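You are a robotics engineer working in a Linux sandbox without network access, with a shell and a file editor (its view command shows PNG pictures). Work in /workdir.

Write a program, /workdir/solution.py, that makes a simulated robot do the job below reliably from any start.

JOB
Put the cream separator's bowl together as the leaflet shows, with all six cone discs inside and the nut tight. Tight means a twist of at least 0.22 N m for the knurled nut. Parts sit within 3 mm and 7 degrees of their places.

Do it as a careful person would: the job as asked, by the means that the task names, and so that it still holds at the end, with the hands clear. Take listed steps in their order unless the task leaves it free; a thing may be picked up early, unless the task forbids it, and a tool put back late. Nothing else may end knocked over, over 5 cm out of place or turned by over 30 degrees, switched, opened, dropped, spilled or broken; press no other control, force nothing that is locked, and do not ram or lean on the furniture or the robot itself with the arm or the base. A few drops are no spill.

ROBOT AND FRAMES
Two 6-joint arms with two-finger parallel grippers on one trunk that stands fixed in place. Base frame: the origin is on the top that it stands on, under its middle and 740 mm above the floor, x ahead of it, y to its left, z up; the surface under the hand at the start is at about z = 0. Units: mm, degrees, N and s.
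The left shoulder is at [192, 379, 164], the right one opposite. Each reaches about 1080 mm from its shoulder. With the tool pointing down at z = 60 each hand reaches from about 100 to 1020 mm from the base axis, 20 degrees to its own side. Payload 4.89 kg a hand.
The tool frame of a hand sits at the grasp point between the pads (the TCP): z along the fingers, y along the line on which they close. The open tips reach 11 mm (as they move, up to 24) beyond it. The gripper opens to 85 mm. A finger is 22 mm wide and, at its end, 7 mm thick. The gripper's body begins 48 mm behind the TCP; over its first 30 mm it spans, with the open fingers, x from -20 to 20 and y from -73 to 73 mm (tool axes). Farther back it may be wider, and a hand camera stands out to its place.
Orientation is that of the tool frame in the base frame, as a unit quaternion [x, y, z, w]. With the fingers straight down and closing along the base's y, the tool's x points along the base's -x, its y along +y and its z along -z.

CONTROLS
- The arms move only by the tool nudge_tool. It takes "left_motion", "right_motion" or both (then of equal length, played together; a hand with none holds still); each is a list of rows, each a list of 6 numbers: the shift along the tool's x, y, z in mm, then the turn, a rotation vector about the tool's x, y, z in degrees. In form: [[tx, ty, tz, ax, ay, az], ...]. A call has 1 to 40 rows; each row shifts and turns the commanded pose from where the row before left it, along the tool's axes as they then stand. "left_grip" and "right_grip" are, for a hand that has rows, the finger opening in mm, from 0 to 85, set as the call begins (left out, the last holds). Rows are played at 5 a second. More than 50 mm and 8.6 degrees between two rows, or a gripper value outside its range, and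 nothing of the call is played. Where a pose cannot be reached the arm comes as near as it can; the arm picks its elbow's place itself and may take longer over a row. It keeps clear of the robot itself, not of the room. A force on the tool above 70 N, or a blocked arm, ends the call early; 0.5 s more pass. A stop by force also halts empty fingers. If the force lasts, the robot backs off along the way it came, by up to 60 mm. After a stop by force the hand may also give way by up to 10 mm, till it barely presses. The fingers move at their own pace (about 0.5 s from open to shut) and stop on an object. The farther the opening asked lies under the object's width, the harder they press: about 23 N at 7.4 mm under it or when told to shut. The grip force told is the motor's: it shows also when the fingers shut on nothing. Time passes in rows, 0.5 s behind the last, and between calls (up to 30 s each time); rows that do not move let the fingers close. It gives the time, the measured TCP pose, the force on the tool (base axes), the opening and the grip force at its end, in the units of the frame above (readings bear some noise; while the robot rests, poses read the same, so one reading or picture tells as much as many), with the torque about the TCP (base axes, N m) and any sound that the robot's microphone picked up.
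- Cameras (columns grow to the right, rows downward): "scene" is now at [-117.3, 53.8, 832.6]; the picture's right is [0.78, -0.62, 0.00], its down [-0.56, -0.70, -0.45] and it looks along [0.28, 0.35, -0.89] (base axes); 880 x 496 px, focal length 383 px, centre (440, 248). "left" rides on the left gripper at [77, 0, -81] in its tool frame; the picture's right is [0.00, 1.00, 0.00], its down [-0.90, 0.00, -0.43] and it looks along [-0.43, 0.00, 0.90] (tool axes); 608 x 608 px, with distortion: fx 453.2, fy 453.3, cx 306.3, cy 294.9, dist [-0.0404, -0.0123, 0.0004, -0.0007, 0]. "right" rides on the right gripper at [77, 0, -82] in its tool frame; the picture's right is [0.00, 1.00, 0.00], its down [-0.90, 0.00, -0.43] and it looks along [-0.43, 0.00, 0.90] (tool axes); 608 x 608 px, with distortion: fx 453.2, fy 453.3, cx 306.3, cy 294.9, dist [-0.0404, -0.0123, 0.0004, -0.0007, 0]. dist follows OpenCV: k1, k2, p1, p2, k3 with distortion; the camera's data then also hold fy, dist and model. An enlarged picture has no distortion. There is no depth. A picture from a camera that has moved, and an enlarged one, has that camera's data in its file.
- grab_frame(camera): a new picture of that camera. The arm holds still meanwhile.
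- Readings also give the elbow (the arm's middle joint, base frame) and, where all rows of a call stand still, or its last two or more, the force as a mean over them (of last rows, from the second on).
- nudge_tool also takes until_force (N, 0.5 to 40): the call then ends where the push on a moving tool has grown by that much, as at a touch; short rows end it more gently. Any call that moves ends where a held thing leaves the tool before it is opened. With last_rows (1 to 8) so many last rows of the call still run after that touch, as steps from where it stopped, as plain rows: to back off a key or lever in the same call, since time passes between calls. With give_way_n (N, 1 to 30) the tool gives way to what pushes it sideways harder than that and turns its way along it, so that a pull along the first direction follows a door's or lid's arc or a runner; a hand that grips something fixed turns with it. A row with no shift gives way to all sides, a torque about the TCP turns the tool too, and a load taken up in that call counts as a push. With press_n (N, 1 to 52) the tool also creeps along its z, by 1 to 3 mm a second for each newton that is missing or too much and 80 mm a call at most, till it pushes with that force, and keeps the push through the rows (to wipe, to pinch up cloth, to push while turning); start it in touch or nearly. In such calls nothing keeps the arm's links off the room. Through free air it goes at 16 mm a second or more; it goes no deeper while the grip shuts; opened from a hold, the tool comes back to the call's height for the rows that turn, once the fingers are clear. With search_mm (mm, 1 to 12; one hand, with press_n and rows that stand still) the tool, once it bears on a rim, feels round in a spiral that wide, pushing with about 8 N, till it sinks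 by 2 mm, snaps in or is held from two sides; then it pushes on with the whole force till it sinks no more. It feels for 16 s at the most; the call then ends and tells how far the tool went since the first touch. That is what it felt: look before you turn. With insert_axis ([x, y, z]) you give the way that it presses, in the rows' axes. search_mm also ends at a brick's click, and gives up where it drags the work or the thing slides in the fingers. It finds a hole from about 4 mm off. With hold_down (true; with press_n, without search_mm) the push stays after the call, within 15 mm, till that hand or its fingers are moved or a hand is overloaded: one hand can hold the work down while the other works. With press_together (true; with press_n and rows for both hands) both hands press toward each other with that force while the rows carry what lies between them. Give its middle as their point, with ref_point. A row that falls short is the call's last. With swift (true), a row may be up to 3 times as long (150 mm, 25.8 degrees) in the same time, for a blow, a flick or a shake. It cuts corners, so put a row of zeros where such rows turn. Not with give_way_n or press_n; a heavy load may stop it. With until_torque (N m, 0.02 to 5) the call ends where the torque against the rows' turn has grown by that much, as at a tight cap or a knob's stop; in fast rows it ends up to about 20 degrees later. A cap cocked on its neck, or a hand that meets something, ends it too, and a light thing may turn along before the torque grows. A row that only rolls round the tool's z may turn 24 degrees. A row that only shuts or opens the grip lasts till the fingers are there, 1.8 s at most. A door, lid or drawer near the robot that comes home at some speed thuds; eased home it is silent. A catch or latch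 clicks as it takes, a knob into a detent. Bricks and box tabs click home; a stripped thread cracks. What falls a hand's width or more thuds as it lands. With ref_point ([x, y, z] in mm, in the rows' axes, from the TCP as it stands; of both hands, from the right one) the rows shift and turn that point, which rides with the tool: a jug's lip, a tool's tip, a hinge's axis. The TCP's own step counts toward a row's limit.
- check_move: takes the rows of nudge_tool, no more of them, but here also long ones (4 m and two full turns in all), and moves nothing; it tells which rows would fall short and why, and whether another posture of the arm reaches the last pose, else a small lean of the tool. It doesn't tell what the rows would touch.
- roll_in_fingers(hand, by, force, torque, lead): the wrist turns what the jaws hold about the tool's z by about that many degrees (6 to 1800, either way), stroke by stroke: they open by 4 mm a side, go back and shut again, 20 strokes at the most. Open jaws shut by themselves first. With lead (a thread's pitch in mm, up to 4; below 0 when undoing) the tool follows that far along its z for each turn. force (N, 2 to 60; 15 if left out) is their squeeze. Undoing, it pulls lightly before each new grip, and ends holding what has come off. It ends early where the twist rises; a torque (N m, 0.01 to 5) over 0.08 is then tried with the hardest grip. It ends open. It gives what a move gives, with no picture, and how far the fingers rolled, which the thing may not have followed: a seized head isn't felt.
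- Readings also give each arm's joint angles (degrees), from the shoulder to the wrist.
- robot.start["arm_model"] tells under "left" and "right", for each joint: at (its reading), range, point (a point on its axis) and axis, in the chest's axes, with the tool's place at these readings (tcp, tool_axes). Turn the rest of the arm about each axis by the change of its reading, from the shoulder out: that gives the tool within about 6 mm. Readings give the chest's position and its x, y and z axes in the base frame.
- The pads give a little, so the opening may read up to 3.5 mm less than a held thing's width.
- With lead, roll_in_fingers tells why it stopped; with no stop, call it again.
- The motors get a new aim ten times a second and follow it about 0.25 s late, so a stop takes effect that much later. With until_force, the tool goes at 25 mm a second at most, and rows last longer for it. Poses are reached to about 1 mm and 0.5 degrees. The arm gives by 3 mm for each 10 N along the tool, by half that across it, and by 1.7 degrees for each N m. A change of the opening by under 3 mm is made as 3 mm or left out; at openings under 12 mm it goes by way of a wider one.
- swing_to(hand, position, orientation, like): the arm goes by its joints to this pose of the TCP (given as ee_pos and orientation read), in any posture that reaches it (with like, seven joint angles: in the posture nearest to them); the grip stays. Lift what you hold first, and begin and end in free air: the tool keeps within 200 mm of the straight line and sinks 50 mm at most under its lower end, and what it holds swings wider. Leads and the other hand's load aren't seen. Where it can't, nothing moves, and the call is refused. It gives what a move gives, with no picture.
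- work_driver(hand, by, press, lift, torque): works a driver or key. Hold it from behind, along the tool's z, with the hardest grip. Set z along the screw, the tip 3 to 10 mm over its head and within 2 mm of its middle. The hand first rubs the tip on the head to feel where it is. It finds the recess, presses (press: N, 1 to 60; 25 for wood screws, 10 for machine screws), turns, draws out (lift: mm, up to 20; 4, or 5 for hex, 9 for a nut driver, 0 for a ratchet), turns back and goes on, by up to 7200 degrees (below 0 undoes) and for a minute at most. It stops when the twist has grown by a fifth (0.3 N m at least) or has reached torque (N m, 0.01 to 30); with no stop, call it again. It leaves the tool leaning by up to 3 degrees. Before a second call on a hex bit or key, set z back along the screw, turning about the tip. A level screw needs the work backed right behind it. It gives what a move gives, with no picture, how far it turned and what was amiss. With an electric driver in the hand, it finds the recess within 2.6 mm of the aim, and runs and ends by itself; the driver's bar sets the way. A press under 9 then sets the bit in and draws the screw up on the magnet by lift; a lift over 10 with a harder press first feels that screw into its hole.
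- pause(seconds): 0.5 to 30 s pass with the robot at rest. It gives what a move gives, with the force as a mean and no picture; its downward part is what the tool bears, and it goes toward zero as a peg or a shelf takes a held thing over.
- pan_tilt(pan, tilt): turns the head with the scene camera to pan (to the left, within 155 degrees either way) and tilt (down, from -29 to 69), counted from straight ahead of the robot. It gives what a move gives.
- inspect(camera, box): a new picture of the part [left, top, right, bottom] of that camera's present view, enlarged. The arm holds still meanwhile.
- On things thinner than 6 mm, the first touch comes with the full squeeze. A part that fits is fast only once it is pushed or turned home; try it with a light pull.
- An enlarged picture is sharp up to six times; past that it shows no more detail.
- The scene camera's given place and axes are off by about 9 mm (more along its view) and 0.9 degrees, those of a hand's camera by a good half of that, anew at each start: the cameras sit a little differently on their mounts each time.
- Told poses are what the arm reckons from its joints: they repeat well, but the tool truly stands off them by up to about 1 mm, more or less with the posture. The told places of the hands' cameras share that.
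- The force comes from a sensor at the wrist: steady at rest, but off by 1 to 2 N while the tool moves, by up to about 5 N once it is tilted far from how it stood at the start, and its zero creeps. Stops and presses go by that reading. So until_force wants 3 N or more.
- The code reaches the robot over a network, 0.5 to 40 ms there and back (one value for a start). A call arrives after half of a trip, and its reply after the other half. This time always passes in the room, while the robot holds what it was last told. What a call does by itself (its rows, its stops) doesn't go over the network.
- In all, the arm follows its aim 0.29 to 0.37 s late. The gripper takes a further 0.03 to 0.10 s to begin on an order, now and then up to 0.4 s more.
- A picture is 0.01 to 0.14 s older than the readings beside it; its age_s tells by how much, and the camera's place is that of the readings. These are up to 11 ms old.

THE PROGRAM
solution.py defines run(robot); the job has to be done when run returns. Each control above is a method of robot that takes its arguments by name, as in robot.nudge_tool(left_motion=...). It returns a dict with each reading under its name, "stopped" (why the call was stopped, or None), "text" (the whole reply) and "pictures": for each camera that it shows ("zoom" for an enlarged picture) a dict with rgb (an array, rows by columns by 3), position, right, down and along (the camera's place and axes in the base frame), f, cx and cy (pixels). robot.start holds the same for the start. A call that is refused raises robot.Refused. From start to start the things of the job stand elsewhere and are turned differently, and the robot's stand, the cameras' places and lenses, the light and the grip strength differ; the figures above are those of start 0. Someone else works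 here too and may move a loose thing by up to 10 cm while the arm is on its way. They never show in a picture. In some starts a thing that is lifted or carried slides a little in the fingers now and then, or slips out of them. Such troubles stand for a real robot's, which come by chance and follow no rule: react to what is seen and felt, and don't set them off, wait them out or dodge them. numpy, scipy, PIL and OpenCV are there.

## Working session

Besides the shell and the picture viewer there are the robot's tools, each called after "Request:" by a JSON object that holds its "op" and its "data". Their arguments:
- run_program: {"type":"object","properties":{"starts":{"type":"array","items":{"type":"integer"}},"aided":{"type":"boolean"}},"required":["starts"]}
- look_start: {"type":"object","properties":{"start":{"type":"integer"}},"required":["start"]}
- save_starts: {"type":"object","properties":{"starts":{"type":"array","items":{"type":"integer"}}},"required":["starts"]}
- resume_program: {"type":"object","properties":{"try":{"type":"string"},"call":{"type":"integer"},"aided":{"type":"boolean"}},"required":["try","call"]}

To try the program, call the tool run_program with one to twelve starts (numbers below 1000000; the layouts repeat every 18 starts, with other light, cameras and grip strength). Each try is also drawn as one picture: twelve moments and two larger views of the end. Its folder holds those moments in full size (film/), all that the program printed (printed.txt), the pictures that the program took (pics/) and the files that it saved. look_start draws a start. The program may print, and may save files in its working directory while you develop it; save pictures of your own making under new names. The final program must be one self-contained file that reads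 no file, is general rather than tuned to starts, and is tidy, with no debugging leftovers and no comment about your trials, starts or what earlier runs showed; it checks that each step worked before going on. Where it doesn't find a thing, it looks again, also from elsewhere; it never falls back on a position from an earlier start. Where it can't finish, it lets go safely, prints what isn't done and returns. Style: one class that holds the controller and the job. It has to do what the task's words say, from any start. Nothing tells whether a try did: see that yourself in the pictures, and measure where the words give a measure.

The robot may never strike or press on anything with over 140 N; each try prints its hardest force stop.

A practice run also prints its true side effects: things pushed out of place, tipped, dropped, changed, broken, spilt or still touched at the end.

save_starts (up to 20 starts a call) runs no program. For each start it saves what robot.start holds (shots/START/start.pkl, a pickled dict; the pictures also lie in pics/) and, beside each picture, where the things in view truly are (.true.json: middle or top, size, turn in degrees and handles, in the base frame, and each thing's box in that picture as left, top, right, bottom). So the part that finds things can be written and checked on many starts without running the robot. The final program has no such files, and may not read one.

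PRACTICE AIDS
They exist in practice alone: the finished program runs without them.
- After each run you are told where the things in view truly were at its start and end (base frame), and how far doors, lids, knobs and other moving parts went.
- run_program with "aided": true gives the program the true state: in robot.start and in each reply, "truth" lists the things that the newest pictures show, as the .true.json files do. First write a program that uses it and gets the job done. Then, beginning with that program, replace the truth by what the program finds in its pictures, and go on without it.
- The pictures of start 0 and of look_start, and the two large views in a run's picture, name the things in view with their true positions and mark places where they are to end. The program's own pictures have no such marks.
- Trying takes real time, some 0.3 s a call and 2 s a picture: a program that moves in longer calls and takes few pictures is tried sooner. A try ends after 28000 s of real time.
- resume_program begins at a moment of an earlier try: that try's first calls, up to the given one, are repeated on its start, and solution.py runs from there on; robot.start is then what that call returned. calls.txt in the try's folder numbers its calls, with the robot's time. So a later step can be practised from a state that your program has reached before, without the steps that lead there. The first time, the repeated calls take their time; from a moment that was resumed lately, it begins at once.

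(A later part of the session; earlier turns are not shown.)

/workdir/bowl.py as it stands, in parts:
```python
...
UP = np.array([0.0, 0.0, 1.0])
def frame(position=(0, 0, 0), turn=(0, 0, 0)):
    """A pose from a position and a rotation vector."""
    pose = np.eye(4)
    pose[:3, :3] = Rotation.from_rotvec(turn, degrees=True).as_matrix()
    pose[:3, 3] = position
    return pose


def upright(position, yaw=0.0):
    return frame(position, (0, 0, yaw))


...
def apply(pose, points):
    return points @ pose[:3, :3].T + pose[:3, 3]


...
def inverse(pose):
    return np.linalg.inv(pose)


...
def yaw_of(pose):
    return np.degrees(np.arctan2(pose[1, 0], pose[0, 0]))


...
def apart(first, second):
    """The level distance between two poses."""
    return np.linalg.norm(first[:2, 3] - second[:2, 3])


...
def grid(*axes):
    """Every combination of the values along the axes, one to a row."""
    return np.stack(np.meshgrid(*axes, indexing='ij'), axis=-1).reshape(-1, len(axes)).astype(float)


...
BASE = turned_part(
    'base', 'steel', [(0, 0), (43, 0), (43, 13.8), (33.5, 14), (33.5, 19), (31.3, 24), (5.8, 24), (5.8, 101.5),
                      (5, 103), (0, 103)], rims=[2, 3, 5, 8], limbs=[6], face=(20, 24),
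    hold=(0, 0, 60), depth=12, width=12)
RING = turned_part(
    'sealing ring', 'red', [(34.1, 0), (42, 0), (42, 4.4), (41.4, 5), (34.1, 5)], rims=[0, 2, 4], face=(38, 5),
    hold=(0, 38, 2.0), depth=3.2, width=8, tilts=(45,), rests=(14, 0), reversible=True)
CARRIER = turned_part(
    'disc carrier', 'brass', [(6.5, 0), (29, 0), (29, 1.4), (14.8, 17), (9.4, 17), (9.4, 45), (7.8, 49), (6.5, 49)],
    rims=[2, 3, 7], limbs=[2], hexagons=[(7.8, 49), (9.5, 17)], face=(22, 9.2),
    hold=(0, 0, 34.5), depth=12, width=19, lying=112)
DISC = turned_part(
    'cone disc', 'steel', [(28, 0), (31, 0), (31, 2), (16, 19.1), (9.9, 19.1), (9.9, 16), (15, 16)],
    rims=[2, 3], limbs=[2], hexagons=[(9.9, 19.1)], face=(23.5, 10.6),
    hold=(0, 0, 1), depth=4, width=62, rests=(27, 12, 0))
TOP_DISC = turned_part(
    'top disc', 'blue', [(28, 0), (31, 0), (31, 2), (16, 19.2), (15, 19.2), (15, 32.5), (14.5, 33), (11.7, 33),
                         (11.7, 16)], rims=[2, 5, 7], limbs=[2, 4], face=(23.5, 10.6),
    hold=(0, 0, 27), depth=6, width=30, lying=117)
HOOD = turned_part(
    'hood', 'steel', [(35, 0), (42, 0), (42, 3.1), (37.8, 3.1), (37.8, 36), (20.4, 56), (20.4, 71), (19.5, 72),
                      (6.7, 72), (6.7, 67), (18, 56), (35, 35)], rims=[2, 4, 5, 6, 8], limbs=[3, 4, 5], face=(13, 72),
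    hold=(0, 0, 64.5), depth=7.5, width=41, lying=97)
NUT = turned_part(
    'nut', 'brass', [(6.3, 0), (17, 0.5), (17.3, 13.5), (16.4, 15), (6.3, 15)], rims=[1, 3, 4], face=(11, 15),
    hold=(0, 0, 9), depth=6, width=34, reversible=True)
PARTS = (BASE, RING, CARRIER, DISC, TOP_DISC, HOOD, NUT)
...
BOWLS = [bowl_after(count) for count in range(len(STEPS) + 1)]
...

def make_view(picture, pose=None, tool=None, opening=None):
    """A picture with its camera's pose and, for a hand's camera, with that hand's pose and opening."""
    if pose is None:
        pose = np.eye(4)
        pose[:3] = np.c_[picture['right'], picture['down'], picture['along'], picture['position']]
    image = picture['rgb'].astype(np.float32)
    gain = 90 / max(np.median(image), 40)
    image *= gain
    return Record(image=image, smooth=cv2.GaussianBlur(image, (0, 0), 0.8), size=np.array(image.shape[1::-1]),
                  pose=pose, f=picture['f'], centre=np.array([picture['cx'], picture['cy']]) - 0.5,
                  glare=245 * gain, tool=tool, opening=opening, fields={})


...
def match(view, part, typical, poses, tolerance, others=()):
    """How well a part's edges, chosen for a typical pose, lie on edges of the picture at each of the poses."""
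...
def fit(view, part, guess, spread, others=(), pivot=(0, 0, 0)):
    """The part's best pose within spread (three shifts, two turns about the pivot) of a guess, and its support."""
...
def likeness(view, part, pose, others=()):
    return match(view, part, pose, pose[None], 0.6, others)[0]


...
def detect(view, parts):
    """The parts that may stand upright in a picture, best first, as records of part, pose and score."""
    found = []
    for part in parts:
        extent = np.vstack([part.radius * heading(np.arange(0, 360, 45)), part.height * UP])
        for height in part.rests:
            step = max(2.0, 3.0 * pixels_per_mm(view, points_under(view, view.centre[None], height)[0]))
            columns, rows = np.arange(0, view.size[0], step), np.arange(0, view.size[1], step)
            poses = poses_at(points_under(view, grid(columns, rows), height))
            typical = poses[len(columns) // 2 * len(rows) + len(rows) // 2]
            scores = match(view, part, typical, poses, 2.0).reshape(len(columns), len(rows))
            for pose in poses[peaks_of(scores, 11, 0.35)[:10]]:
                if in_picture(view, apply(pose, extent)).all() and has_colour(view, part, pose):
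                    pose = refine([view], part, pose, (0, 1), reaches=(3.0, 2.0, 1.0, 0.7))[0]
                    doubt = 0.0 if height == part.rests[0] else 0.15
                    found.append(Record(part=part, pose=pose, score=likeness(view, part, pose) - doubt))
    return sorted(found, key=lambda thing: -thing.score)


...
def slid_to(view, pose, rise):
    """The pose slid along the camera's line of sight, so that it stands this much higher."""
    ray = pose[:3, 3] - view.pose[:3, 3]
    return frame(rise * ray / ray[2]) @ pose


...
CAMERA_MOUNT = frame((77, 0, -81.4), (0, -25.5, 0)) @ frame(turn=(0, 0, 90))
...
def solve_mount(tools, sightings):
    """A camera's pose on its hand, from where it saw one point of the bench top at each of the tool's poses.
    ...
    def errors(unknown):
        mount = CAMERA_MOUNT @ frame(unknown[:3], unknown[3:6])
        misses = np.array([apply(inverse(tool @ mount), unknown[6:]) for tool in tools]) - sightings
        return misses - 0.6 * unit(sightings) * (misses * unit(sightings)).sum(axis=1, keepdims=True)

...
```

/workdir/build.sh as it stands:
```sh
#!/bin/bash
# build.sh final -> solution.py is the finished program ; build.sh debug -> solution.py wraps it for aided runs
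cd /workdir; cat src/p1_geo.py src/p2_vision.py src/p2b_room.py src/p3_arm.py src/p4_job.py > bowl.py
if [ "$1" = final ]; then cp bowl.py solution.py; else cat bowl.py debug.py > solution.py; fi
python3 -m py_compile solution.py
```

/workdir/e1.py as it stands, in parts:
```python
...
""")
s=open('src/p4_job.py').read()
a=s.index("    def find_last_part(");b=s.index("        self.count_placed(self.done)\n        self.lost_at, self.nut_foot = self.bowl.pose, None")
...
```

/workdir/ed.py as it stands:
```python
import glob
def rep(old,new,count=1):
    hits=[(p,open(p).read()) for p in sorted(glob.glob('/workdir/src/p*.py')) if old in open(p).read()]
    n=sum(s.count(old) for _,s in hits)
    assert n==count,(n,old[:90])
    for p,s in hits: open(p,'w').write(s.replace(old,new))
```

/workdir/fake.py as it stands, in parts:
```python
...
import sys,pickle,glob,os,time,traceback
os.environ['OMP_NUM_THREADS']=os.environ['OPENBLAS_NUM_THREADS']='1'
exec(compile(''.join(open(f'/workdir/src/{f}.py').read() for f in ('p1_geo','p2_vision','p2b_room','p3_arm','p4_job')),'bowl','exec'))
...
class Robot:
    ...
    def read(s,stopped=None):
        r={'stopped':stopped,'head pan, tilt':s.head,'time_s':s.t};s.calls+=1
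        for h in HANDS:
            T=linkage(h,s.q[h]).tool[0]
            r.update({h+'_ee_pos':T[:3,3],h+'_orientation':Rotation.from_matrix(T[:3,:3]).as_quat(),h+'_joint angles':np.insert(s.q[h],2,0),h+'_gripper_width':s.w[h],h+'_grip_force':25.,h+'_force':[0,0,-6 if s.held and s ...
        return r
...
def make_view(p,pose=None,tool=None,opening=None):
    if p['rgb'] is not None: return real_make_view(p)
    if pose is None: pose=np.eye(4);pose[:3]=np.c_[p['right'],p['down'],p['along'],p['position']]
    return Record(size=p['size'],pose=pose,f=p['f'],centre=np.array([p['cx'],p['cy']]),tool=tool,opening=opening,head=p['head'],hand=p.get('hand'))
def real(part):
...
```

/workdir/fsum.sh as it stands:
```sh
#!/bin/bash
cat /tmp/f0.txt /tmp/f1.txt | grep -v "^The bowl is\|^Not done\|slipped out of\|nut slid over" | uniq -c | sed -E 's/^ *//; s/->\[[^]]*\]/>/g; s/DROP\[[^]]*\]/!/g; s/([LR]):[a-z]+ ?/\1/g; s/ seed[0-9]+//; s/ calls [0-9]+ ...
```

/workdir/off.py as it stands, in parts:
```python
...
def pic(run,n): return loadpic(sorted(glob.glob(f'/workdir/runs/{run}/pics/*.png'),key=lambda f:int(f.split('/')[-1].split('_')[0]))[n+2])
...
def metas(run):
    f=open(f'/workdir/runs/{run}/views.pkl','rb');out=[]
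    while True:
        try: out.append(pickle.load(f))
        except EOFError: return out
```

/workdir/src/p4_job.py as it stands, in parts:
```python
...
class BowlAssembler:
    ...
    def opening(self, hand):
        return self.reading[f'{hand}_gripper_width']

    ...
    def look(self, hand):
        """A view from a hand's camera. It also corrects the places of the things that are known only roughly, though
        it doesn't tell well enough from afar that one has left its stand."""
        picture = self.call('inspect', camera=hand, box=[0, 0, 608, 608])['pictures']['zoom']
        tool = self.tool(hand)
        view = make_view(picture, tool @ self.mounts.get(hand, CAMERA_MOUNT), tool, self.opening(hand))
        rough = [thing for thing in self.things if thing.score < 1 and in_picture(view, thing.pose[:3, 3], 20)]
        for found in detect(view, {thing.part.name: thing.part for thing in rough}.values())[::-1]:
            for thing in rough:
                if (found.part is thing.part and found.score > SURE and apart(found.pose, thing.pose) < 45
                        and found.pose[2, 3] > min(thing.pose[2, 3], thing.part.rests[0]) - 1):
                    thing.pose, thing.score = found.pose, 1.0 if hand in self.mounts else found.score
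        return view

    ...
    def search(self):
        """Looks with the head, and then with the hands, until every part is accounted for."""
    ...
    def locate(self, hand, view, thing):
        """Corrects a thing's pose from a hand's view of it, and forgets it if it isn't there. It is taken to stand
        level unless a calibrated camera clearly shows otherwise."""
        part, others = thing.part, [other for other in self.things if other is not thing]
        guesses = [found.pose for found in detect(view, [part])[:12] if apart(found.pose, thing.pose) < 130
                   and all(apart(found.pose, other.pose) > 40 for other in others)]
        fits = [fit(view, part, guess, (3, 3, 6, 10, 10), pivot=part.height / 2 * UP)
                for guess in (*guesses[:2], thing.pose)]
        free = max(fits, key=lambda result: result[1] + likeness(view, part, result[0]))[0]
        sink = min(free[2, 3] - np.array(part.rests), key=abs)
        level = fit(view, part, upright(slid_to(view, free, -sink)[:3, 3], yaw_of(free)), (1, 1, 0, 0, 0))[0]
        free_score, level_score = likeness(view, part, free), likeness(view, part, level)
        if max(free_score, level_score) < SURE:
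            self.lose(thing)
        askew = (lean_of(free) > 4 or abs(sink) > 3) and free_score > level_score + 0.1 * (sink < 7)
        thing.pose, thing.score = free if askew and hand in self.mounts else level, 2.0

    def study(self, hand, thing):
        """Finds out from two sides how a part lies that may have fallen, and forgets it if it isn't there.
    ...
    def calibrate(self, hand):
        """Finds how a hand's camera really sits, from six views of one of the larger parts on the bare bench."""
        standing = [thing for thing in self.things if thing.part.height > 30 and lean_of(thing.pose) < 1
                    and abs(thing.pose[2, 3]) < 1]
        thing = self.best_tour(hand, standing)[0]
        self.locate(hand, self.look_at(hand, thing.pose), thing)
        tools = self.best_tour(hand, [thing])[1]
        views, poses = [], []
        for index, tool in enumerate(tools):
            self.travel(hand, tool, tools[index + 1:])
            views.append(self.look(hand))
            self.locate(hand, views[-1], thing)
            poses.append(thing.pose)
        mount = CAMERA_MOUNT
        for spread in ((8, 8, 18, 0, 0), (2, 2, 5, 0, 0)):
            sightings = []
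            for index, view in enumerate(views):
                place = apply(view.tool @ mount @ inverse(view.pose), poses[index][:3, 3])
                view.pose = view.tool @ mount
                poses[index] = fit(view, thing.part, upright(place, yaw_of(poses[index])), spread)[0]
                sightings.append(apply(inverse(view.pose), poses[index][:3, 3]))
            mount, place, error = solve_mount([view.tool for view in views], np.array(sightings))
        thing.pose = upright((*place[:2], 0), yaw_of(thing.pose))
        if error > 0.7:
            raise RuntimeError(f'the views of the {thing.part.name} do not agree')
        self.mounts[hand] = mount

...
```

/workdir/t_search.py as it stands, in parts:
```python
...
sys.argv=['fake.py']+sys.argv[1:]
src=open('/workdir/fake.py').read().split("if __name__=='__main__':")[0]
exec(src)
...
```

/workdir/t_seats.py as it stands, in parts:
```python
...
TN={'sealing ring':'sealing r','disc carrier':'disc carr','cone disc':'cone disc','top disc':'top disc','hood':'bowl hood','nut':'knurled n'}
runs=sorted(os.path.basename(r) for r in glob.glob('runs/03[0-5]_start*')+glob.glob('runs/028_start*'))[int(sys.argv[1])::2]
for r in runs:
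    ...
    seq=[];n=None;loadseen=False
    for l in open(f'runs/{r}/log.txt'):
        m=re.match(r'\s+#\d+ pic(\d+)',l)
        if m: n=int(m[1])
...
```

View /workdir/tmp.png

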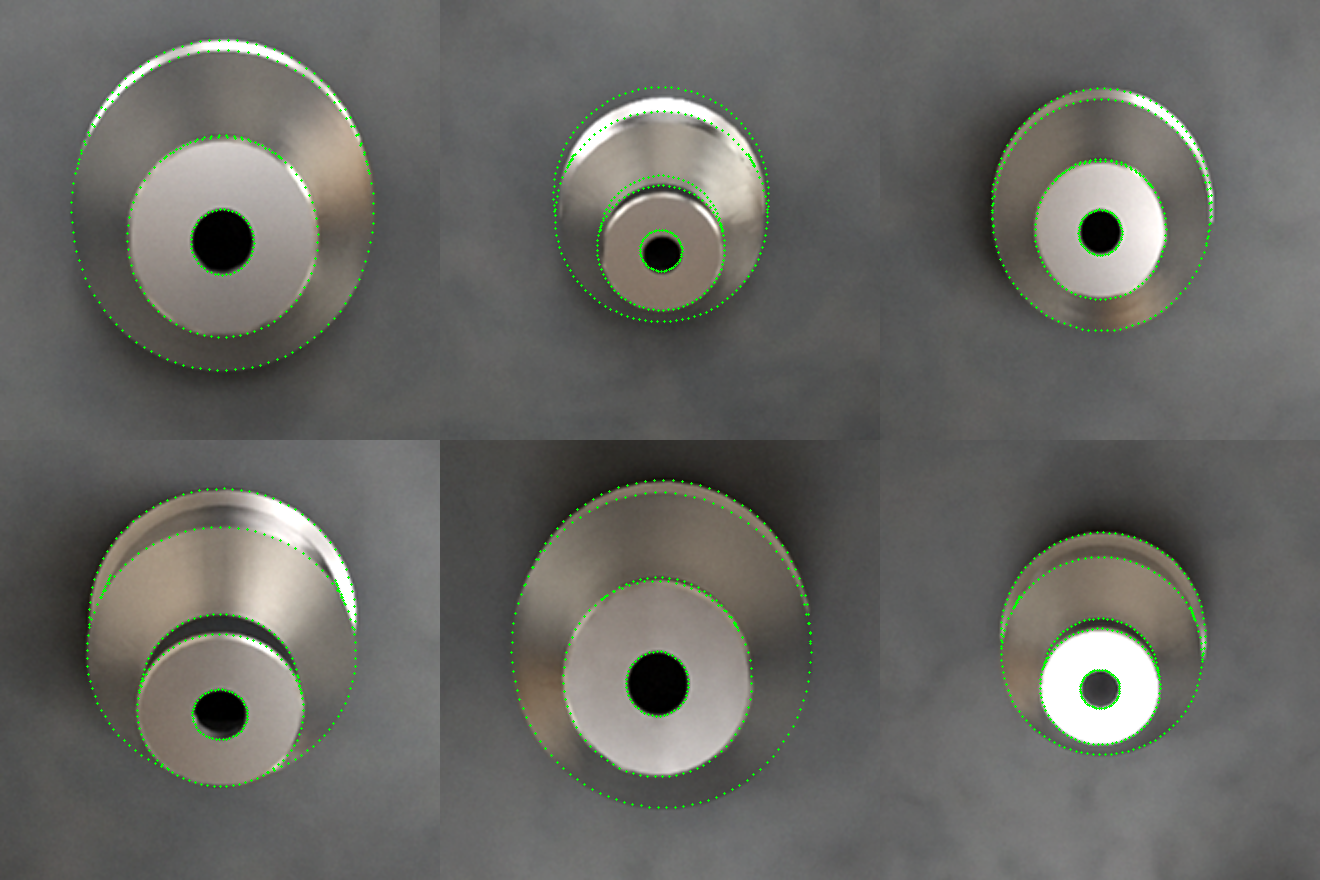

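```bash
cd /workdir && grep -h "^MOUNT" runs/0[0-9]*/log.txt | python3 -c "
import sys,re,numpy as np
A=np.array([[float(x) for x in re.search(r'\[(.*?)\]',l)[1].split()] for l in sys.stdin]);print(len(A));print(np.percentile(A,[0,5,50,95,100],axis=0).round(1))"; grep -h "do not agree" runs/*/log.txt runs/*/printed.txt | sort | uniq -c; grep -h "solve err" runs/03*/log.txt | awk '{print $3}' | sort -n | awk '{a[NR]=$1} END{print NR,a[int(NR*.5)],a[int(NR*.9)],a[int(NR*.97)],a[NR]}'; cat lib2.py; sed -n 1,24p debug.py; sed -n 60,70p debug.py; grep -A22 -m1 CALIBRATE runs/035_start314/log.txt | cut -c1-150
```

```text
116
[[ -6.7 -11.8 -13.7]
 [ -5.   -5.2 -10.2]
 [  0.6  -0.1   0.8]
 [  5.7   6.   11.4]
 [  7.2   6.5  18.7]]
      3 Step 5: the views of the hood do not agree.
      1 TROUBLE the views of the base do not agree | truth [('separator', [272.0, 296.0, 52.0], 0), ('cone disc', [345.0, 382.0, 36.0], 0), ('cone disc', [413.0, 450.0, 36.0], 0), ('cone disc', [481.0, 518.0, 36.0], 0), ('cone disc', [413.0, 314.0, 36.0], 0), ('cone disc', [481.0, 382.0, 36.0], 0), ('cone disc', [549.0, 450.0, 36.0], 0), ('disc carr', [191.0, 380.0, 25.0], 0), ('top disc', [82.0, 257.0, 17.0], 0), ('sealing r', [247.0, 120.0, 17.0], 0), ('bowl hood', [186.0, 17.0, 36.0], 0), ('knurled n', [6.0, 177.0, 8.0], 0), ('leaflet', [534.0, 39.0, 133.0], 0)]
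      2 TROUBLE the views of the nut do not agree | truth [('separator', [140.0, 316.0, 52.0], 0), ('cone disc', [345.0, 382.0, 36.0], 0), ('cone disc', [413.0, 450.0, 36.0], 0), ('cone disc', [481.0, 518.0, 36.0], 0), ('cone disc', [413.0, 314.0, 36.0], 0), ('cone disc', [481.0, 382.0, 36.0], 0), ('cone disc', [549.0, 450.0, 36.0], 0), ('disc carr', [352.0, 157.0, 25.0], 0), ('top disc', [129.0, 10.0, 17.0], 0), ('sealing r', [247.0, 118.0, 17.0], 0), ('bowl hood', [81.0, 112.0, 36.0], 0), ('knurled n', [297.0, 205.0, 8.0], 0), ('leaflet', [554.0, 81.0, 133.0], 0)]
      1 [call 29] Step 1: the views of the base do not agree.
      1 [call 31] Step 1: the views of the nut do not agree.
      1 [call 47] Step 1: the views of the nut do not agree.
      1 top disc RuntimeError('the views of the base do not agree')
152 0.25 0.36 0.41 15.76
import sys,pickle,glob,os
exec(compile(''.join(open(f'/workdir/src/{f}.py').read() for f in ('p1_geo','p2_vision','p2b_room','p3_arm','p4_job')),'bowl','exec'))
from off import pic,metas,sheet
np.set_printoptions(precision=2,suppress=True,linewidth=200)
def view_of(run,m):
    return make_view(pic(run,m['n']),m['pose'],m['tool'],m['opening'])
def drawn(view,part,pose,img=None,col=(0,255,0)):
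    if img is None: img=view.image.clip(0,255).astype(np.uint8)[:,:,::-1].copy()
    P,N=edges_in_sight(view,part,pose)
    for u in project(view,apply(pose,P)): cv2.circle(img,tuple(np.rint(u*16).astype(int).tolist()),10,col,-1,cv2.LINE_AA,4)
    return img


# ======================================================================= development wrapper (aided runs only)
import time as _time, traceback as _tb
np.set_printoptions(precision=1,suppress=True,linewidth=200)
_TN={'separator bowl base':'base','bowl hood':'hood','knurled nut':'nut'}
_log=open('log.txt','w')
def log(*a): print(*a,file=_log,flush=True)
class Dbg(BowlAssembler):
    n=0;truth=[];npic=0
    def call(s,control,**a):
        t0=_time.time();r=super().call(control,**a);s.n+=1;dt=_time.time()-t0
        if control in('inspect','grab_frame'): s.truth=r.get('truth') or [];s.npic+=1;log(f"  #{s.n} pic{s.npic} ({dt:.0f}) {a['camera']} {a.get('box') if a['camera']=='scene' else ''}")
        elif control=='nudge_tool':
            h='left' if 'left_motion' in a else 'right'
            log(f"  #{s.n} t{r['time_s']} ({dt:.0f}) {h[0]} rows{len(a[h+'_motion'])}",{k:v for k,v in a.items() if 'motion' not in k and 'grip' not in k} or '',r[h+'_ee_pos'],s.joints(h).round(),'F',r[h+'_force'],'Tz',r[h+'_wrist_torque'][2],'w',r[h+'_gripper_width'],r[h+'_grip_force'],(r['stopped'] or '').replace('stopped in ','').replace('the force on the tool changed by as much as was asked','TOUCH').split('; the commanded')[0][:130],[l[:150] for l in r['text'].split('\n') if not l.startswith(('left','right','chest','head','time_s','stopped','truth'))] or '')
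        else: log(f"  #{s.n}",control,a if control!='swing_to' else np.array(a['like']).round(),r['stopped'])
        return r
    def cmp(s,tag,part,pose):
        ts=[t for t in s.truth if _TN.get(t['name'],t['name'])==part.name]
        c=apply(pose,part.height/2*UP)
        if not ts: log(tag,part.name,pose[:3,3],'no truth');return
        t=min(ts,key=lambda t:np.linalg.norm(c-t['centre']))
        log(tag,part.name,pose[:3,3],f"lean {lean_of(pose):.1f} yaw {yaw_of(pose):.1f} | err",c-t['centre'],'tilt',t['tilt'],f"dyaw {wrap(yaw_of(pose)-t['yaw'],60):.1f}" if part.hexagons and part.name!='base' else '')
import pickle as _pk,resource as _rs
_mv=make_view;_views=open('views.pkl','wb')
def make_view(p,*a):
    v=_mv(p,*a);_pk.dump(dict(n=D.npic,pose=v.pose,f=v.f,centre=v.centre,tool=v.tool,opening=v.opening,truth=D.truth,step=D.done,load=D.load and (D.load.part.name,D.load.pose)),_views);_views.flush();return v
def run(robot):
    global D
    t0=_time.time();d=D=Dbg(robot)
    try: d.run()
    except Exception: _tb.print_exc(file=_log);print(_tb.format_exc()[-600:])
    print(f"calls {d.n} pics {d.npic} sim {d.reading['time_s']} real {_time.time()-t0:.0f} cpu {_time.process_time():.0f} mem {_rs.getrusage(0).ru_maxrss//1024}");_log.close()
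CALIBRATE right
PLAN left True [[-26, -24, 112, 88, 90, -26], [0, -12, 30, 18, 90, 0], [96, -12, 30, 18, 90, 0]] 0.4s
  #14 t39.4 (15) l rows40  [-77.2, 290.9, 710.3] [ 92. -12.  30.  18.  90.   0.] F [0.0, -0.2, -0.4] Tz 0.02 w 85.2 0.1  
  #15 t40.4 (1) l rows2  [-86.9, 301.2, 710.4] [ 96. -12.  30.  18.  90.   0.] F [-0.4, -0.5, 0.2] Tz 0.01 w 85.2 0.0  
  #16 t42.4 (2) r rows7  [114.9, 229.0, 189.8] [ 73.  23.  86. 109.  90. -46.] F [-0.2, -0.3, -0.4] Tz 0.0 w 26.1 0.1  
  #17 pic9 (1) right 
      fit hood [120.9 225.2  10.3] lean 0.1 sup 0.83 like 0.92
      fit hood [120.9 225.2  10.3] lean 0.1 sup 0.83 like 0.92
      fit hood [119.2 227.3   0. ] lean 0.0 sup 0.24 like 0.76
LOCATE hood [119.2 227.3   0. ] lean 0.0 yaw 0.0 | err [1.2 0.3 0. ] tilt 0 
  #18 t45.1 (3) r rows5  [70.1, 255.8, 169.6] [ 78.  27.  82. 110.  90. -72.] F [-0.2, -0.3, -0.2] Tz 0.0 w 26.1 0.0  
  #19 pic10 (1) right 
      fit hood [121.6 226.6  10.7] lean 0.2 sup 0.72 like 0.88
      fit hood [121.6 226.6  10.7] lean 0.3 sup 0.73 like 0.88
      fit hood [120.8 226.6   0. ] lean 0.0 sup 0.27 like 0.49
LOCATE hood [120.8 226.6   0. ] lean 0.0 yaw 0.0 | err [ 2.8 -0.4 -0. ] tilt 0 
  #20 t47.0 (2) r rows4  [119.2, 227.1, 260.4] [ 73.  20.  78.  99.  90. -77.] F [-1.0, -0.1, 0.1] Tz -0.01 w 26.1 0.1  
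  #21 pic11 (1) right 
      fit hood [121.8 226.7  10.2] lean 0.2 sup 0.78 like 0.89
      fit hood [121.8 226.7  10.2] lean 0.2 sup 0.79 like 0.88
      fit hood [119. 228.   0.] lean 0.0 sup 0.42 like 0.78
LOCATE hood [119. 228.   0.] lean 0.0 yaw 0.0 | err [1. 1. 0.] tilt 0 
  #22 t52.0 (5) r rows16  [91.1, 177.7, 260.0] [  74.   13.   88.  101.   90. -166.] F [-0.7, 1.2, -0.6] Tz 0.0 w 26.1 0.0  
```

Request:
{"op": "save_starts", "data": {"starts": [428]}}

```text
shots/428: start.pkl, pics/000_scene.true.json, pics/000_right.true.json, pics/000_left.true.json
```

```bash
cd /workdir && cat > t_cal2.py <<'E'
import os;os.environ['OMP_NUM_THREADS']=os.environ['OPENBLAS_NUM_THREADS']='1'
from lib2 import *
import lib2,re
from off import loadpic
cv2.setNumThreads(1)
NOM=CAMERA_MOUNT.copy()
P={p.name:p for p in PARTS}
tours=[]
for r in sorted(os.path.basename(r) for r in glob.glob('runs/03[0-5]_start*')):
    try: M={m['n']:m for m in metas(r)}
    except Exception: continue
    cur=None
    for l in open(f'runs/{r}/log.txt'):
        if l.startswith('CALIBRATE'): cur=[]
        if l.startswith('TROUBLE'): cur=None
        if cur is None: continue
        m=re.match(r'\s+#\d+ pic(\d+)',l)
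        if m: n=int(m[1])
        m=re.match(r'LOCATE (.*?) \[(.*?)\] lean \S+ yaw (\S+)',l)
        if m: cur.append((n,m[1],[float(x) for x in m[2].split()],float(m[3])))
        if l.startswith('MOUNT'):
            d=[float(x) for x in re.search(r'\[(.*?)\]',l)[1].split()];t=eval(l[l.rindex('['):])
            if len(cur)==7: tours.append((r,[M[c[0]] for c in cur],cur[0][1],cur[0][2],cur[0][3],NOM@frame(d,t)))
            cur=None
class S(BowlAssembler):
    def __init__(s,pics,thing): s.pics=list(pics);s.things=[thing];s.mounts={};s.thing=thing;s.fixtures=[];s.mirages=[];s.placed=0
    def best_tour(s,h,t): return s.thing,[None]*6
    def travel(s,*a): pass
    def look(s,h):
        p,m=s.pics.pop(0);return make_view(p,m['tool']@lib2.CAMERA_MOUNT,m['tool'],m['opening'])
    def look_at(s,h,p): return s.look(h)
k,step=int(sys.argv[1]),int(sys.argv[2])
for i,(r,ms,name,place,yaw,true) in list(enumerate(tours))[k::step]:
    if name not in P: continue
    part=P[name]
    if name=='base': part=BOWLS[ms[0]['step']]
    pics=[(pic(r,m['n']),m) for m in ms];out=[]
    rng=np.random.default_rng(i)
    for dz in (-24,-15,15,24):
        lib2.CAMERA_MOUNT=true@inverse(frame((*rng.uniform(-8,8,2),dz),rng.normal(0,.3,3)))
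        s=S(pics,Record(part=part,pose=upright(np.array(place)*[1,1,0]+[*rng.normal(0,4,2),0],yaw),score=.8))
        try: s.calibrate('left');e=inverse(true)@s.mounts['left'];out.append('%.1f'%np.linalg.norm(e[:3,3]))
        except RuntimeError as e: out.append('LOST' if 'longer' in str(e) else 'DISAGREE')
    print(i,r,name,ms[0]['step'],out,flush=True)
E
(timeout 560 python3 t_cal2.py 0 4 > k0.txt 2>&1 & timeout 560 python3 t_cal2.py 1 4 > k1.txt 2>&1; wait); cat k0.txt k1.txt
```

```text
0 030_start256 disc carrier 0 ['0.3', '0.4', '0.3', '0.4']
4 030_start258 base 0 ['LOST', 'DISAGREE', '0.1', '0.2']
8 030_start260 hood 0 ['LOST', '0.2', '0.1', '0.2']
12 030_start268 hood 0 ['LOST', '0.3', '0.3', '0.4']
16 032_start270 top disc 0 ['0.2', '0.2', '0.2', '0.1']
20 032_start274 disc carrier 0 ['0.2', '0.1', '0.2', '0.2']
24 032_start279 base 0 ['0.4', '0.1', '0.2', 'LOST']
28 032_start286 hood 1 ['LOST', 'LOST', '0.3', '0.4']
32 033_start291 base 0 ['0.2', '0.0', '0.2', 'LOST']
36 033_start293 base 0 ['LOST', '0.2', '0.1', 'LOST']
40 033_start295 base 0 ['LOST', '0.2', '0.1', 'LOST']
44 033_start297 base 0 ['0.4', '0.3', '0.2', 'LOST']
48 034_start291 disc carrier 0 ['0.3', '0.1', '0.3', '0.1']
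52 034_start294 hood 1 ['LOST', '0.3', '0.3', '0.2']
56 034_start298 disc carrier 0 ['0.2', '0.1', '0.4', '0.2']
60 034_start303 base 1 ['LOST', '0.1', '0.0', '0.2']
64 035_start310 disc carrier 0 ['0.3', '0.3', '0.1', '0.2']
68 035_start314 top disc 1 ['0.2', '0.1', '0.3', '0.3']
72 035_start322 top disc 1 ['0.2', '0.2', '0.2', '0.3']
1 030_start256 hood 1 ['LOST', '0.1', '0.2', '0.3']
5 030_start258 hood 1 ['LOST', '0.1', '0.4', '0.2']
9 030_start260 base 3 ['LOST', '0.3', '0.2', '0.5']
13 030_start268 hood 1 ['LOST', '0.2', '0.2', '0.3']
17 032_start270 hood 0 ['LOST', '0.3', '0.2', '0.2']
21 032_start274 top disc 1 ['0.4', '0.3', '0.2', '0.2']
25 032_start283 disc carrier 0 ['0.5', '0.2', '0.3', '0.4']
29 032_start287 disc carrier 0 ['0.2', '0.2', '0.1', '0.1']
33 033_start291 disc carrier 0 ['0.2', '0.2', '0.2', '0.3']
37 033_start293 disc carrier 0 ['0.3', '0.2', '0.3', '0.1']
41 033_start295 hood 4 ['LOST', '0.2', '0.3', '0.3']
45 033_start297 disc carrier 0 ['0.2', '0.2', '0.2', '0.4']
49 034_start293 base 0 ['DISAGREE', '0.4', '0.1', 'LOST']
53 034_start297 base 0 ['0.1', '0.1', '0.1', 'LOST']
57 034_start301 disc carrier 0 ['0.1', '0.3', '0.3', '0.3']
61 035_start306 base 0 ['DISAGREE', 'DISAGREE', '0.3', '0.2']
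65 035_start311 base 0 ['DISAGREE', '0.9', '0.3', 'LOST']
69 035_start318 hood 0 ['LOST', '0.2', '0.3', '0.3']
73 035_start323 disc carrier 0 ['0.3', '0.3', '0.2', '0.0']
```

```bash
cd /workdir && cat > t_det.py <<'E'
import os;os.environ['OMP_NUM_THREADS']=os.environ['OPENBLAS_NUM_THREADS']='1'
from lib2 import *
import re
cv2.setNumThreads(1)
TN={'separator bowl base':BASE,'bowl hood':HOOD,'knurled nut':NUT,'disc carrier':CARRIER,'top disc':TOP_DISC}
rows=[]
for r in sorted(os.path.basename(r) for r in glob.glob('runs/03[0-5]_start*')+glob.glob('runs/02[6-9]_start*')):
    try: M=metas(r)
    except Exception: continue
    for m in M:
        if m['tool'] is None or m['load'] or m['step']>0 or np.allclose(inverse(m['tool'])@m['pose'],CAMERA_MOUNT): continue
        for t in m['truth']:
            p=TN.get(t['name'])
            if p is None or t['tilt']>2 or t['centre'][2]>p.height/2+2: continue
            c=np.array(t['centre']);l=apply(inverse(m['pose']),c)
            if l[2]>235 and abs(l[0])<.5*l[2] and -.5*l[2]<l[1]<.2*l[2]: rows.append((r,m,p,c,l[2]))
print(len(rows),file=sys.stderr)
for r,m,p,c,d in rows[int(sys.argv[1])::int(sys.argv[2])]:
    out=[];pc=pic(r,m['n'])
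    for dz in (-20,-12,0,12,20):
        v=make_view(pc,m['pose']@frame((0,0,dz)),m['tool'],m['opening'])
        f=[x.score for x in detect(v,[p]) if apart(x.pose,frame(c))<20];out.append(max(f,default=0))
    print(p.name.replace(' ','_'),round(d),*np.round(out,2),r,m['n'],flush=True)
E
(timeout 500 python3 t_det.py 0 2 > d0.txt & timeout 500 python3 t_det.py 1 2 > d1.txt; wait); cat > an_d.py <<'E'
import numpy as np,collections
np.set_printoptions(precision=2,suppress=True)
D=collections.defaultdict(list)
for f in('d0.txt','d1.txt'):
    for l in open(f):
        a=l.split();D[a[0]].append([float(x) for x in a[1:7]])
for k,v in D.items():
    v=np.array(v);print(k,len(v),'dist',np.percentile(v[:,0],[0,50,100]),'median',np.median(v[:,1:],axis=0),'found',(v[:,1:]>.62).mean(axis=0))
E
python3 an_d.py
```

```text
top_disc 100 dist [236. 281. 481.] median [0.77 0.9  0.95 0.89 0.74] found [0.95 0.95 0.97 0.95 0.94]
base 146 dist [235. 254. 443.] median [0.58 0.61 0.79 0.7  0.64] found [0.24 0.44 0.88 0.73 0.59]
disc_carrier 85 dist [235. 293. 510.] median [0.59 0.72 0.78 0.72 0.6 ] found [0.38 0.91 0.92 0.88 0.45]
nut 68 dist [235.  286.5 429. ] median [0.86 0.89 0.89 0.88 0.84] found [0.87 0.87 0.87 0.87 0.85]
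hood 29 dist [236. 278. 452.] median [0.58 0.72 0.9  0.67 0.49] found [0.31 0.86 0.97 0.79 0.21]428
428
```

```bash
cd /workdir && diff -r src old/src_042 && echo same && cat > e4.py <<'E'
from ed import rep
rep('''def make_view(picture, pose=None, tool=None, opening=None):
    """A picture with its camera's pose and, for a hand's camera, with that hand's pose and opening."""''',
'''def make_view(picture, pose=None, tool=None, opening=None, depth_errors=(0,)):
    """A picture with its camera's pose and, for a hand's camera, with that hand's pose and opening. Things may show
    higher than they are by any of the depth errors."""''')
rep("glare=245 * gain, tool=tool, opening=opening, fields={})","glare=245 * gain, tool=tool, opening=opening, depth_errors=depth_errors, fields={})")
rep('''    """The parts that may stand upright in a picture, best first, as records of part, pose and score."""
''','''    """The parts that may stand upright in a picture, best first, as records of part, pose and score.
    Only the tall ones change their looks much with an error of depth."""
''')
rep('''        for height in part.rests:
            step = max(''','''        for rest, error in grid(part.rests, view.depth_errors if part.height > 40 else [0]):
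            height = rest + error
            step = max(''')
rep('''                    doubt = 0.0 if height == part.rests[0] else 0.15
                    found.append(Record(part=part, pose=pose, score=likeness(view, part, pose) - doubt))
''','''                    score = likeness(view, part, pose) - 0.15 * (rest != part.rests[0]) - 0.03 * (error != 0)
                    found.append(Record(part=part, pose=slid_to(view, pose, -error), score=score))
''')
rep('''        tool = self.tool(hand)
        view = make_view(picture, tool @ self.mounts.get(hand, CAMERA_MOUNT), tool, self.opening(hand))
''','''        tool, depth_errors = self.tool(hand), (0,) if hand in self.mounts else (0, -14, 14)
        view = make_view(picture, tool @ self.mounts.get(hand, CAMERA_MOUNT), tool, self.opening(hand), depth_errors)
''')
rep('''        level unless a calibrated camera clearly shows otherwise."""''','''        level unless a calibrated camera clearly shows otherwise. Gives the pose in which it shows."""''')
rep('''        fits = [fit(view, part, guess, (3, 3, 6, 10, 10), pivot=part.height / 2 * UP)
                for guess in (*guesses[:2], thing.pose)]
''','''        fits = [fit(view, part, slid_to(view, guess, error), (3, 3, 6, 10, 10), pivot=part.height / 2 * UP)
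                for guess in (*guesses[:2], thing.pose) for error in view.depth_errors]
''')
rep('''        thing.pose, thing.score = free if askew and hand in self.mounts else level, 2.0
''','''        thing.pose, thing.score = free if askew and hand in self.mounts else level, 2.0
        return free
''')
s=open('src/p4_job.py').read()
a=s.index("        views, poses = [], []\n        for index, tool in enumerate(tools):");b=s.index("        thing.pose = upright((*place[:2], 0), yaw_of(thing.pose))")
s=s[:a]+'''        views, places = [], []
        for index, tool in enumerate(tools):
            self.travel(hand, tool, tools[index + 1:])
            views.append(self.look(hand))
            places.append(self.locate(hand, views[-1], thing)[:3, 3])
        for spread in ((4, 4, 10, 0, 0), (4, 4, 10, 0, 0), (2, 2, 5, 0, 0)):
            sightings = [inverse(view.pose) @ fit(view, thing.part, upright(place, yaw_of(thing.pose)), spread)[0]
                         for view, place in zip(views, places)]
            mount, place, error = solve_mount([view.tool for view in views], np.array(sightings)[:, :3, 3])
            places = [place] * len(views)
            for view in views:
                view.pose = view.tool @ mount
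'''+s[b:]
open('src/p4_job.py','w').write(s)
E
python3 e4.py && sed -i "s/m\['tool'\],m\['opening'\])$/m['tool'],m['opening'],(0,-14,14))/" t_cal2.py t_det.py && grep -n "(0,-14,14)" t_cal2.py t_det.py | cut -c1-160; cp k0.txt k0_old.txt; cp k1.txt k1_old.txt; (timeout 570 python3 t_cal2.py 0 4 > k0.txt 2>&1 & timeout 570 python3 t_cal2.py 1 4 > k1.txt 2>&1; wait); cat k0.txt k1.txt
```

```text
same
t_cal2.py:30:        p,m=s.pics.pop(0);return make_view(p,m['tool']@lib2.CAMERA_MOUNT,m['tool'],m['opening'],(0,-14,14))
t_det.py:21:        v=make_view(pc,m['pose']@frame((0,0,dz)),m['tool'],m['opening'],(0,-14,14))
0 030_start256 disc carrier 0 ['0.3', '0.4', '0.3', '0.4']
4 030_start258 base 0 ['0.2', '0.2', '0.1', '0.2']
8 030_start260 hood 0 ['0.2', '0.2', '0.1', '0.1']
12 030_start268 hood 0 ['0.3', '0.3', '0.3', '0.4']
16 032_start270 top disc 0 ['0.2', '0.2', '0.2', '0.1']
20 032_start274 disc carrier 0 ['0.2', '0.1', '0.2', '0.2']
24 032_start279 base 0 ['0.3', '0.1', '0.2', '0.1']
28 032_start286 hood 1 ['0.3', '0.3', '0.3', '0.4']
32 033_start291 base 0 ['0.2', '0.0', '0.2', '0.2']
36 033_start293 base 0 ['0.3', '0.2', '0.1', '0.1']
1 030_start256 hood 1 ['0.2', '0.1', '0.2', '0.3']
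5 030_start258 hood 1 ['0.2', '0.1', '0.4', '0.1']
9 030_start260 base 3 ['0.3', '0.4', '0.2', '0.5']
13 030_start268 hood 1 ['0.1', '0.2', '0.1', '0.3']
17 032_start270 hood 0 ['0.4', '0.3', '0.2', '0.1']
21 032_start274 top disc 1 ['0.4', '0.3', '0.2', '0.2']
25 032_start283 disc carrier 0 ['0.5', '0.3', '0.3', '0.4']
29 032_start287 disc carrier 0 ['0.2', '0.3', '0.1', '0.1']
33 033_start291 disc carrier 0 ['0.2', '0.2', '0.2', '0.2']
```

```bash
cd /workdir && cat > t_fp.py <<'E'
import os;os.environ['OMP_NUM_THREADS']=os.environ['OPENBLAS_NUM_THREADS']='1'
from lib2 import *
import time
cv2.setNumThreads(1)
TN={'separator bowl base':BASE,'bowl hood':HOOD,'knurled nut':NUT,'disc carrier':CARRIER,'top disc':TOP_DISC,'cone disc':DISC,'sealing ring':RING}
rows=[]
for r in sorted(os.path.basename(r) for r in glob.glob('runs/03[0-5]_start*')):
    try: M=metas(r)
    except Exception: continue
    rows+=[(r,m) for m in M if m['tool'] is not None and not m['load'] and m['step']==0 and m['tool'][2,3]>235 and np.allclose(inverse(m['tool'])@m['pose'],CAMERA_MOUNT)]
print(len(rows),file=sys.stderr)
for r,m in rows[int(sys.argv[1])::int(sys.argv[2])]:
    pc=pic(r,m['n']);res=[]
    for errs in ((0,),(0,-14,14)):
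        v=make_view(pc,m['pose'],m['tool'],m['opening'],errs);t0=time.time();F=detect(v,[BASE,CARRIER,HOOD]);o={}
        for f in F[::-1]:
            if f.score<.58: continue
            near=min(m['truth'],key=lambda t:apart(f.pose,frame(t['centre'])),default=None)
            d=apart(f.pose,frame(near['centre'])) if near else 999
            o[(f.part.name,near['name'] if d<25 else 'none')]=round(float(f.score),2)
        res.append(o)
    print(repr((r,m['n'],res,round(time.time()-t0,1))),flush=True)
E
(timeout 560 python3 t_fp.py 0 2 > p0.txt & timeout 560 python3 t_fp.py 1 2 > p1.txt; wait); cat > an_p.py <<'E'
import numpy as np,collections
R=[eval(l) for f in('p0.txt','p1.txt') for l in open(f)];print(len(R),np.mean([r[3] for r in R]))
for i in (0,1):
    D=collections.defaultdict(list)
    for r in R:
        for k,s in r[2][i].items(): D[k].append(s)
    print('old' if i==0 else 'new')
    for k,v in sorted(D.items()): v=np.array(v);print('  ',k,len(v),'sure',(v>.62).sum(),np.percentile(v,[0,10,50,100]).round(2))
E
python3 an_p.py
```

```text
220 3.582272727272727
old
   ('base', 'bowl hood') 2 sure 0 [0.58 0.58 0.6  0.62]
   ('base', 'cone disc') 35 sure 23 [0.59 0.59 0.64 0.76]
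   ('base', 'none') 4 sure 3 [0.59 0.6  0.64 0.8 ]
   ('base', 'sealing ring') 7 sure 4 [0.59 0.59 0.68 0.81]
   ('base', 'separator bowl base') 105 sure 102 [0.58 0.67 0.81 0.94]
   ('disc carrier', 'cone disc') 1 sure 1 [0.77 0.77 0.77 0.77]
   ('disc carrier', 'disc carrier') 117 sure 117 [0.63 0.7  0.78 0.93]
   ('hood', 'bowl hood') 68 sure 68 [0.75 0.79 0.87 0.93]
   ('hood', 'none') 1 sure 0 [0.59 0.59 0.59 0.59]
new
   ('base', 'bowl hood') 2 sure 0 [0.58 0.58 0.6  0.62]
   ('base', 'cone disc') 38 sure 25 [0.59 0.59 0.64 0.77]
   ('base', 'none') 6 sure 3 [0.59 0.59 0.64 0.8 ]
   ('base', 'sealing ring') 9 sure 4 [0.59 0.59 0.6  0.81]
   ('base', 'separator bowl base') 108 sure 102 [0.58 0.68 0.81 0.94]
   ('disc carrier', 'cone disc') 1 sure 1 [0.77 0.77 0.77 0.77]
   ('disc carrier', 'disc carrier') 117 sure 117 [0.63 0.7  0.78 0.93]
   ('hood', 'bowl hood') 69 sure 69 [0.73 0.8  0.87 0.93]
   ('hood', 'none') 1 sure 1 [0.65 0.65 0.65 0.65]
   ('hood', 'sealing ring') 1 sure 0 [0.61 0.61 0.61 0.61]
   ('hood', 'separator bowl base') 2 sure 0 [0.59 0.59 0.6  0.6 ]220
220
```

```bash
cd /workdir && (timeout 560 python3 t_det.py 0 4 > d0.txt & timeout 560 python3 t_det.py 1 4 > d1.txt; wait); python3 an_d.py
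```

```text
top_disc 55 dist [236. 281. 413.] median [0.76 0.89 0.95 0.89 0.74] found [0.96 0.96 0.98 0.96 0.95]
base 68 dist [237.  253.5 423. ] median [0.74 0.75 0.79 0.75 0.75] found [0.91 0.85 0.93 0.87 0.91]
disc_carrier 41 dist [239. 290. 385.] median [0.75 0.75 0.78 0.75 0.74] found [0.93 0.95 0.95 0.95 0.93]
hood 13 dist [236. 249. 451.] median [0.85 0.87 0.9  0.86 0.86] found [1. 1. 1. 1. 1.]
nut 37 dist [240. 282. 429.] median [0.87 0.89 0.89 0.88 0.85] found [0.86 0.86 0.86 0.86 0.84]428
428
```

```bash
cd /workdir && sed -i 's/for dz in (-24,-15,15,24):/for dz in (-22,0,22):/; s/list(enumerate(tours))\[k::step\]/list(enumerate(tours))[::-1][k::step]/' t_cal2.py && (timeout 570 python3 t_cal2.py 0 2 > k0.txt 2>&1 & timeout 570 python3 t_cal2.py 1 2 > k1.txt 2>&1; wait); cat k0.txt k1.txt; grep -n "make_view\|def look\|depth_errors" fake.py debug.py
```

```text
74 035_start323 hood 5 ['0.1', '0.2', '0.1']
72 035_start322 top disc 1 ['0.2', '0.2', '0.2']
70 035_start318 hood 1 ['0.2', '0.3', '0.2']
68 035_start314 top disc 1 ['0.2', '0.1', '0.3']
66 035_start311 base 4 ['0.5', '0.2', '0.2']
64 035_start310 disc carrier 0 ['0.3', '0.2', '0.1']
62 035_start307 disc carrier 0 ['0.2', '0.1', '0.3']
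60 034_start303 base 1 ['0.3', '0.1', '0.0']
58 034_start301 hood 6 ['0.1', '0.1', '0.2']
56 034_start298 disc carrier 0 ['0.2', '0.1', '0.3']
54 034_start297 top disc 1 ['0.3', '0.3', '0.2']
52 034_start294 hood 1 ['0.3', '0.3', '0.3']
73 035_start323 disc carrier 0 ['0.3', '0.3', '0.2']
71 035_start322 hood 0 ['0.1', '0.1', '0.1']
69 035_start318 hood 0 ['0.3', '0.1', '0.3']
67 035_start314 hood 0 ['0.2', '0.2', '0.3']
65 035_start311 base 0 ['0.2', '0.1', '0.3']
63 035_start310 top disc 0 ['0.1', '0.3', '0.2']
61 035_start306 base 0 ['0.1', '0.0', '0.4']
59 034_start303 top disc 0 ['0.1', '0.2', '0.1']
57 034_start301 disc carrier 0 ['0.1', '0.4', '0.3']
55 034_start298 base 0 ['0.1', '0.1', '0.4']
53 034_start297 base 0 ['0.1', '0.1', '0.2']
51 034_start294 base 0 ['0.3', '0.3', '0.5']
49 034_start293 base 0 ['0.2', '0.3', '0.1']
47 034_start291 base 0 ['0.3', '0.1', '0.3']
fake.py:100:real_make_view=make_view
fake.py:101:def make_view(p,pose=None,tool=None,opening=None):
fake.py:102:    if p['rgb'] is not None: return real_make_view(p)
fake.py:170:    def look_from_elsewhere(s,*a): s.log.append('?');return super().look_from_elsewhere(*a)
debug.py:61:_mv=make_view;_views=open('views.pkl','wb')
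debug.py:62:def make_view(p,*a):
```

```bash
cd /workdir && sed -n 100,106p fake.py && python3 - <<'E'
s=open('/workdir/fake.py').read()
if 'depth_errors' not in s:
    s=s.replace("def make_view(p,pose=None,tool=None,opening=None):","def make_view(p,pose=None,tool=None,opening=None,depth_errors=(0,)):")
    i=s.index("def make_view(p,pose=None");j=s.index("return Record(",i)
    s=s[:j]+s[j:].replace("return Record(","return Record(depth_errors=(0,),",1)
    open('/workdir/fake.py','w').write(s)
E
./build.sh final && awk 'length>120' solution.py; sed -n '/    def locate/,/return free/p;/    def calibrate/,/self.mounts\[hand\] = mount/p' solution.py; rm -rf old/src_043; cp -r src old/src_043; (timeout 400 python3 fake.py 1 2 4 8 > /tmp/f0.txt 2>&1 & timeout 400 python3 fake.py 1 12 14 17 > /tmp/f1.txt 2>&1; wait); ./fsum.sh | grep -v "was tightened"
```

```text
real_make_view=make_view
def make_view(p,pose=None,tool=None,opening=None):
    if p['rgb'] is not None: return real_make_view(p)
    if pose is None: pose=np.eye(4);pose[:3]=np.c_[p['right'],p['down'],p['along'],p['position']]
    return Record(size=p['size'],pose=pose,f=p['f'],centre=np.array([p['cx'],p['cy']]),tool=tool,opening=opening,head=p['head'],hand=p.get('hand'))
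def real(part):
    if any(part is b for b in BOWLS) or part.name=='base': return [R.base]
    def locate(self, hand, view, thing):
        """Corrects a thing's pose from a hand's view of it, and forgets it if it isn't there. It is taken to stand
        level unless a calibrated camera clearly shows otherwise. Gives the pose in which it shows."""
        part, others = thing.part, [other for other in self.things if other is not thing]
        guesses = [found.pose for found in detect(view, [part])[:12] if apart(found.pose, thing.pose) < 130
                   and all(apart(found.pose, other.pose) > 40 for other in others)]
        fits = [fit(view, part, slid_to(view, guess, error), (3, 3, 6, 10, 10), pivot=part.height / 2 * UP)
                for guess in (*guesses[:2], thing.pose) for error in view.depth_errors]
        free = max(fits, key=lambda result: result[1] + likeness(view, part, result[0]))[0]
        sink = min(free[2, 3] - np.array(part.rests), key=abs)
        level = fit(view, part, upright(slid_to(view, free, -sink)[:3, 3], yaw_of(free)), (1, 1, 0, 0, 0))[0]
        free_score, level_score = likeness(view, part, free), likeness(view, part, level)
        if max(free_score, level_score) < SURE:
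            self.lose(thing)
        askew = (lean_of(free) > 4 or abs(sink) > 3) and free_score > level_score + 0.1 * (sink < 7)
        thing.pose, thing.score = free if askew and hand in self.mounts else level, 2.0
        return free
    def calibrate(self, hand):
        """Finds how a hand's camera really sits, from six views of one of the larger parts on the bare bench."""
        standing = [thing for thing in self.things if thing.part.height > 30 and lean_of(thing.pose) < 1
                    and abs(thing.pose[2, 3]) < 1]
        thing = self.best_tour(hand, standing)[0]
        self.locate(hand, self.look_at(hand, thing.pose), thing)
        tools = self.best_tour(hand, [thing])[1]
        views, places = [], []
        for index, tool in enumerate(tools):
            self.travel(hand, tool, tools[index + 1:])
            views.append(self.look(hand))
            places.append(self.locate(hand, views[-1], thing)[:3, 3])
        for spread in ((4, 4, 10, 0, 0), (4, 4, 10, 0, 0), (2, 2, 5, 0, 0)):
            sightings = [inverse(view.pose) @ fit(view, thing.part, upright(place, yaw_of(thing.pose)), spread)[0]
                         for view, place in zip(views, places)]
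            mount, place, error = solve_mount([view.tool for view in views], np.array(sightings)[:, :3, 3])
            places = [place] * len(views)
            for view in views:
                view.pose = view.tool @ mount
        thing.pose = upright((*place[:2], 0), yaw_of(thing.pose))
        if error > 0.7:
            raise RuntimeError(f'the views of the {thing.part.name} do not agree')
        self.mounts[hand] = mount
1 == L2 done 11 sim 402 cpu 7 ? RRRRRRRRRRR['hood[ 323. -244.]>@2']
1 Step 11: the base is no longer where it was seen.
1 == L4 done 11 sim 507 cpu 12 ? ? ? ? ? R>0 RRRRLLLLLLL['base[220. -20.]>@10']
1 == L8 done 11 sim 504 cpu 11 ? ? ? R>0 RRRRLLLLLLL>0 R['nut[278. 246.]>@9']
1 == L12 done 11 sim 438 cpu 12 RRRRLLLLLLR['top disc[349. 175.]>@1']
1 == L14 done 11 sim 438 cpu 49 ? RRRRLLLLRRR['hood[230. -44.]>@1']
1 == L17 done 11 sim 482 cpu 22 ? ? ? ? ? ? RRR>0 RRRLLLLLL['nut[-26. 105.]>@0']
```

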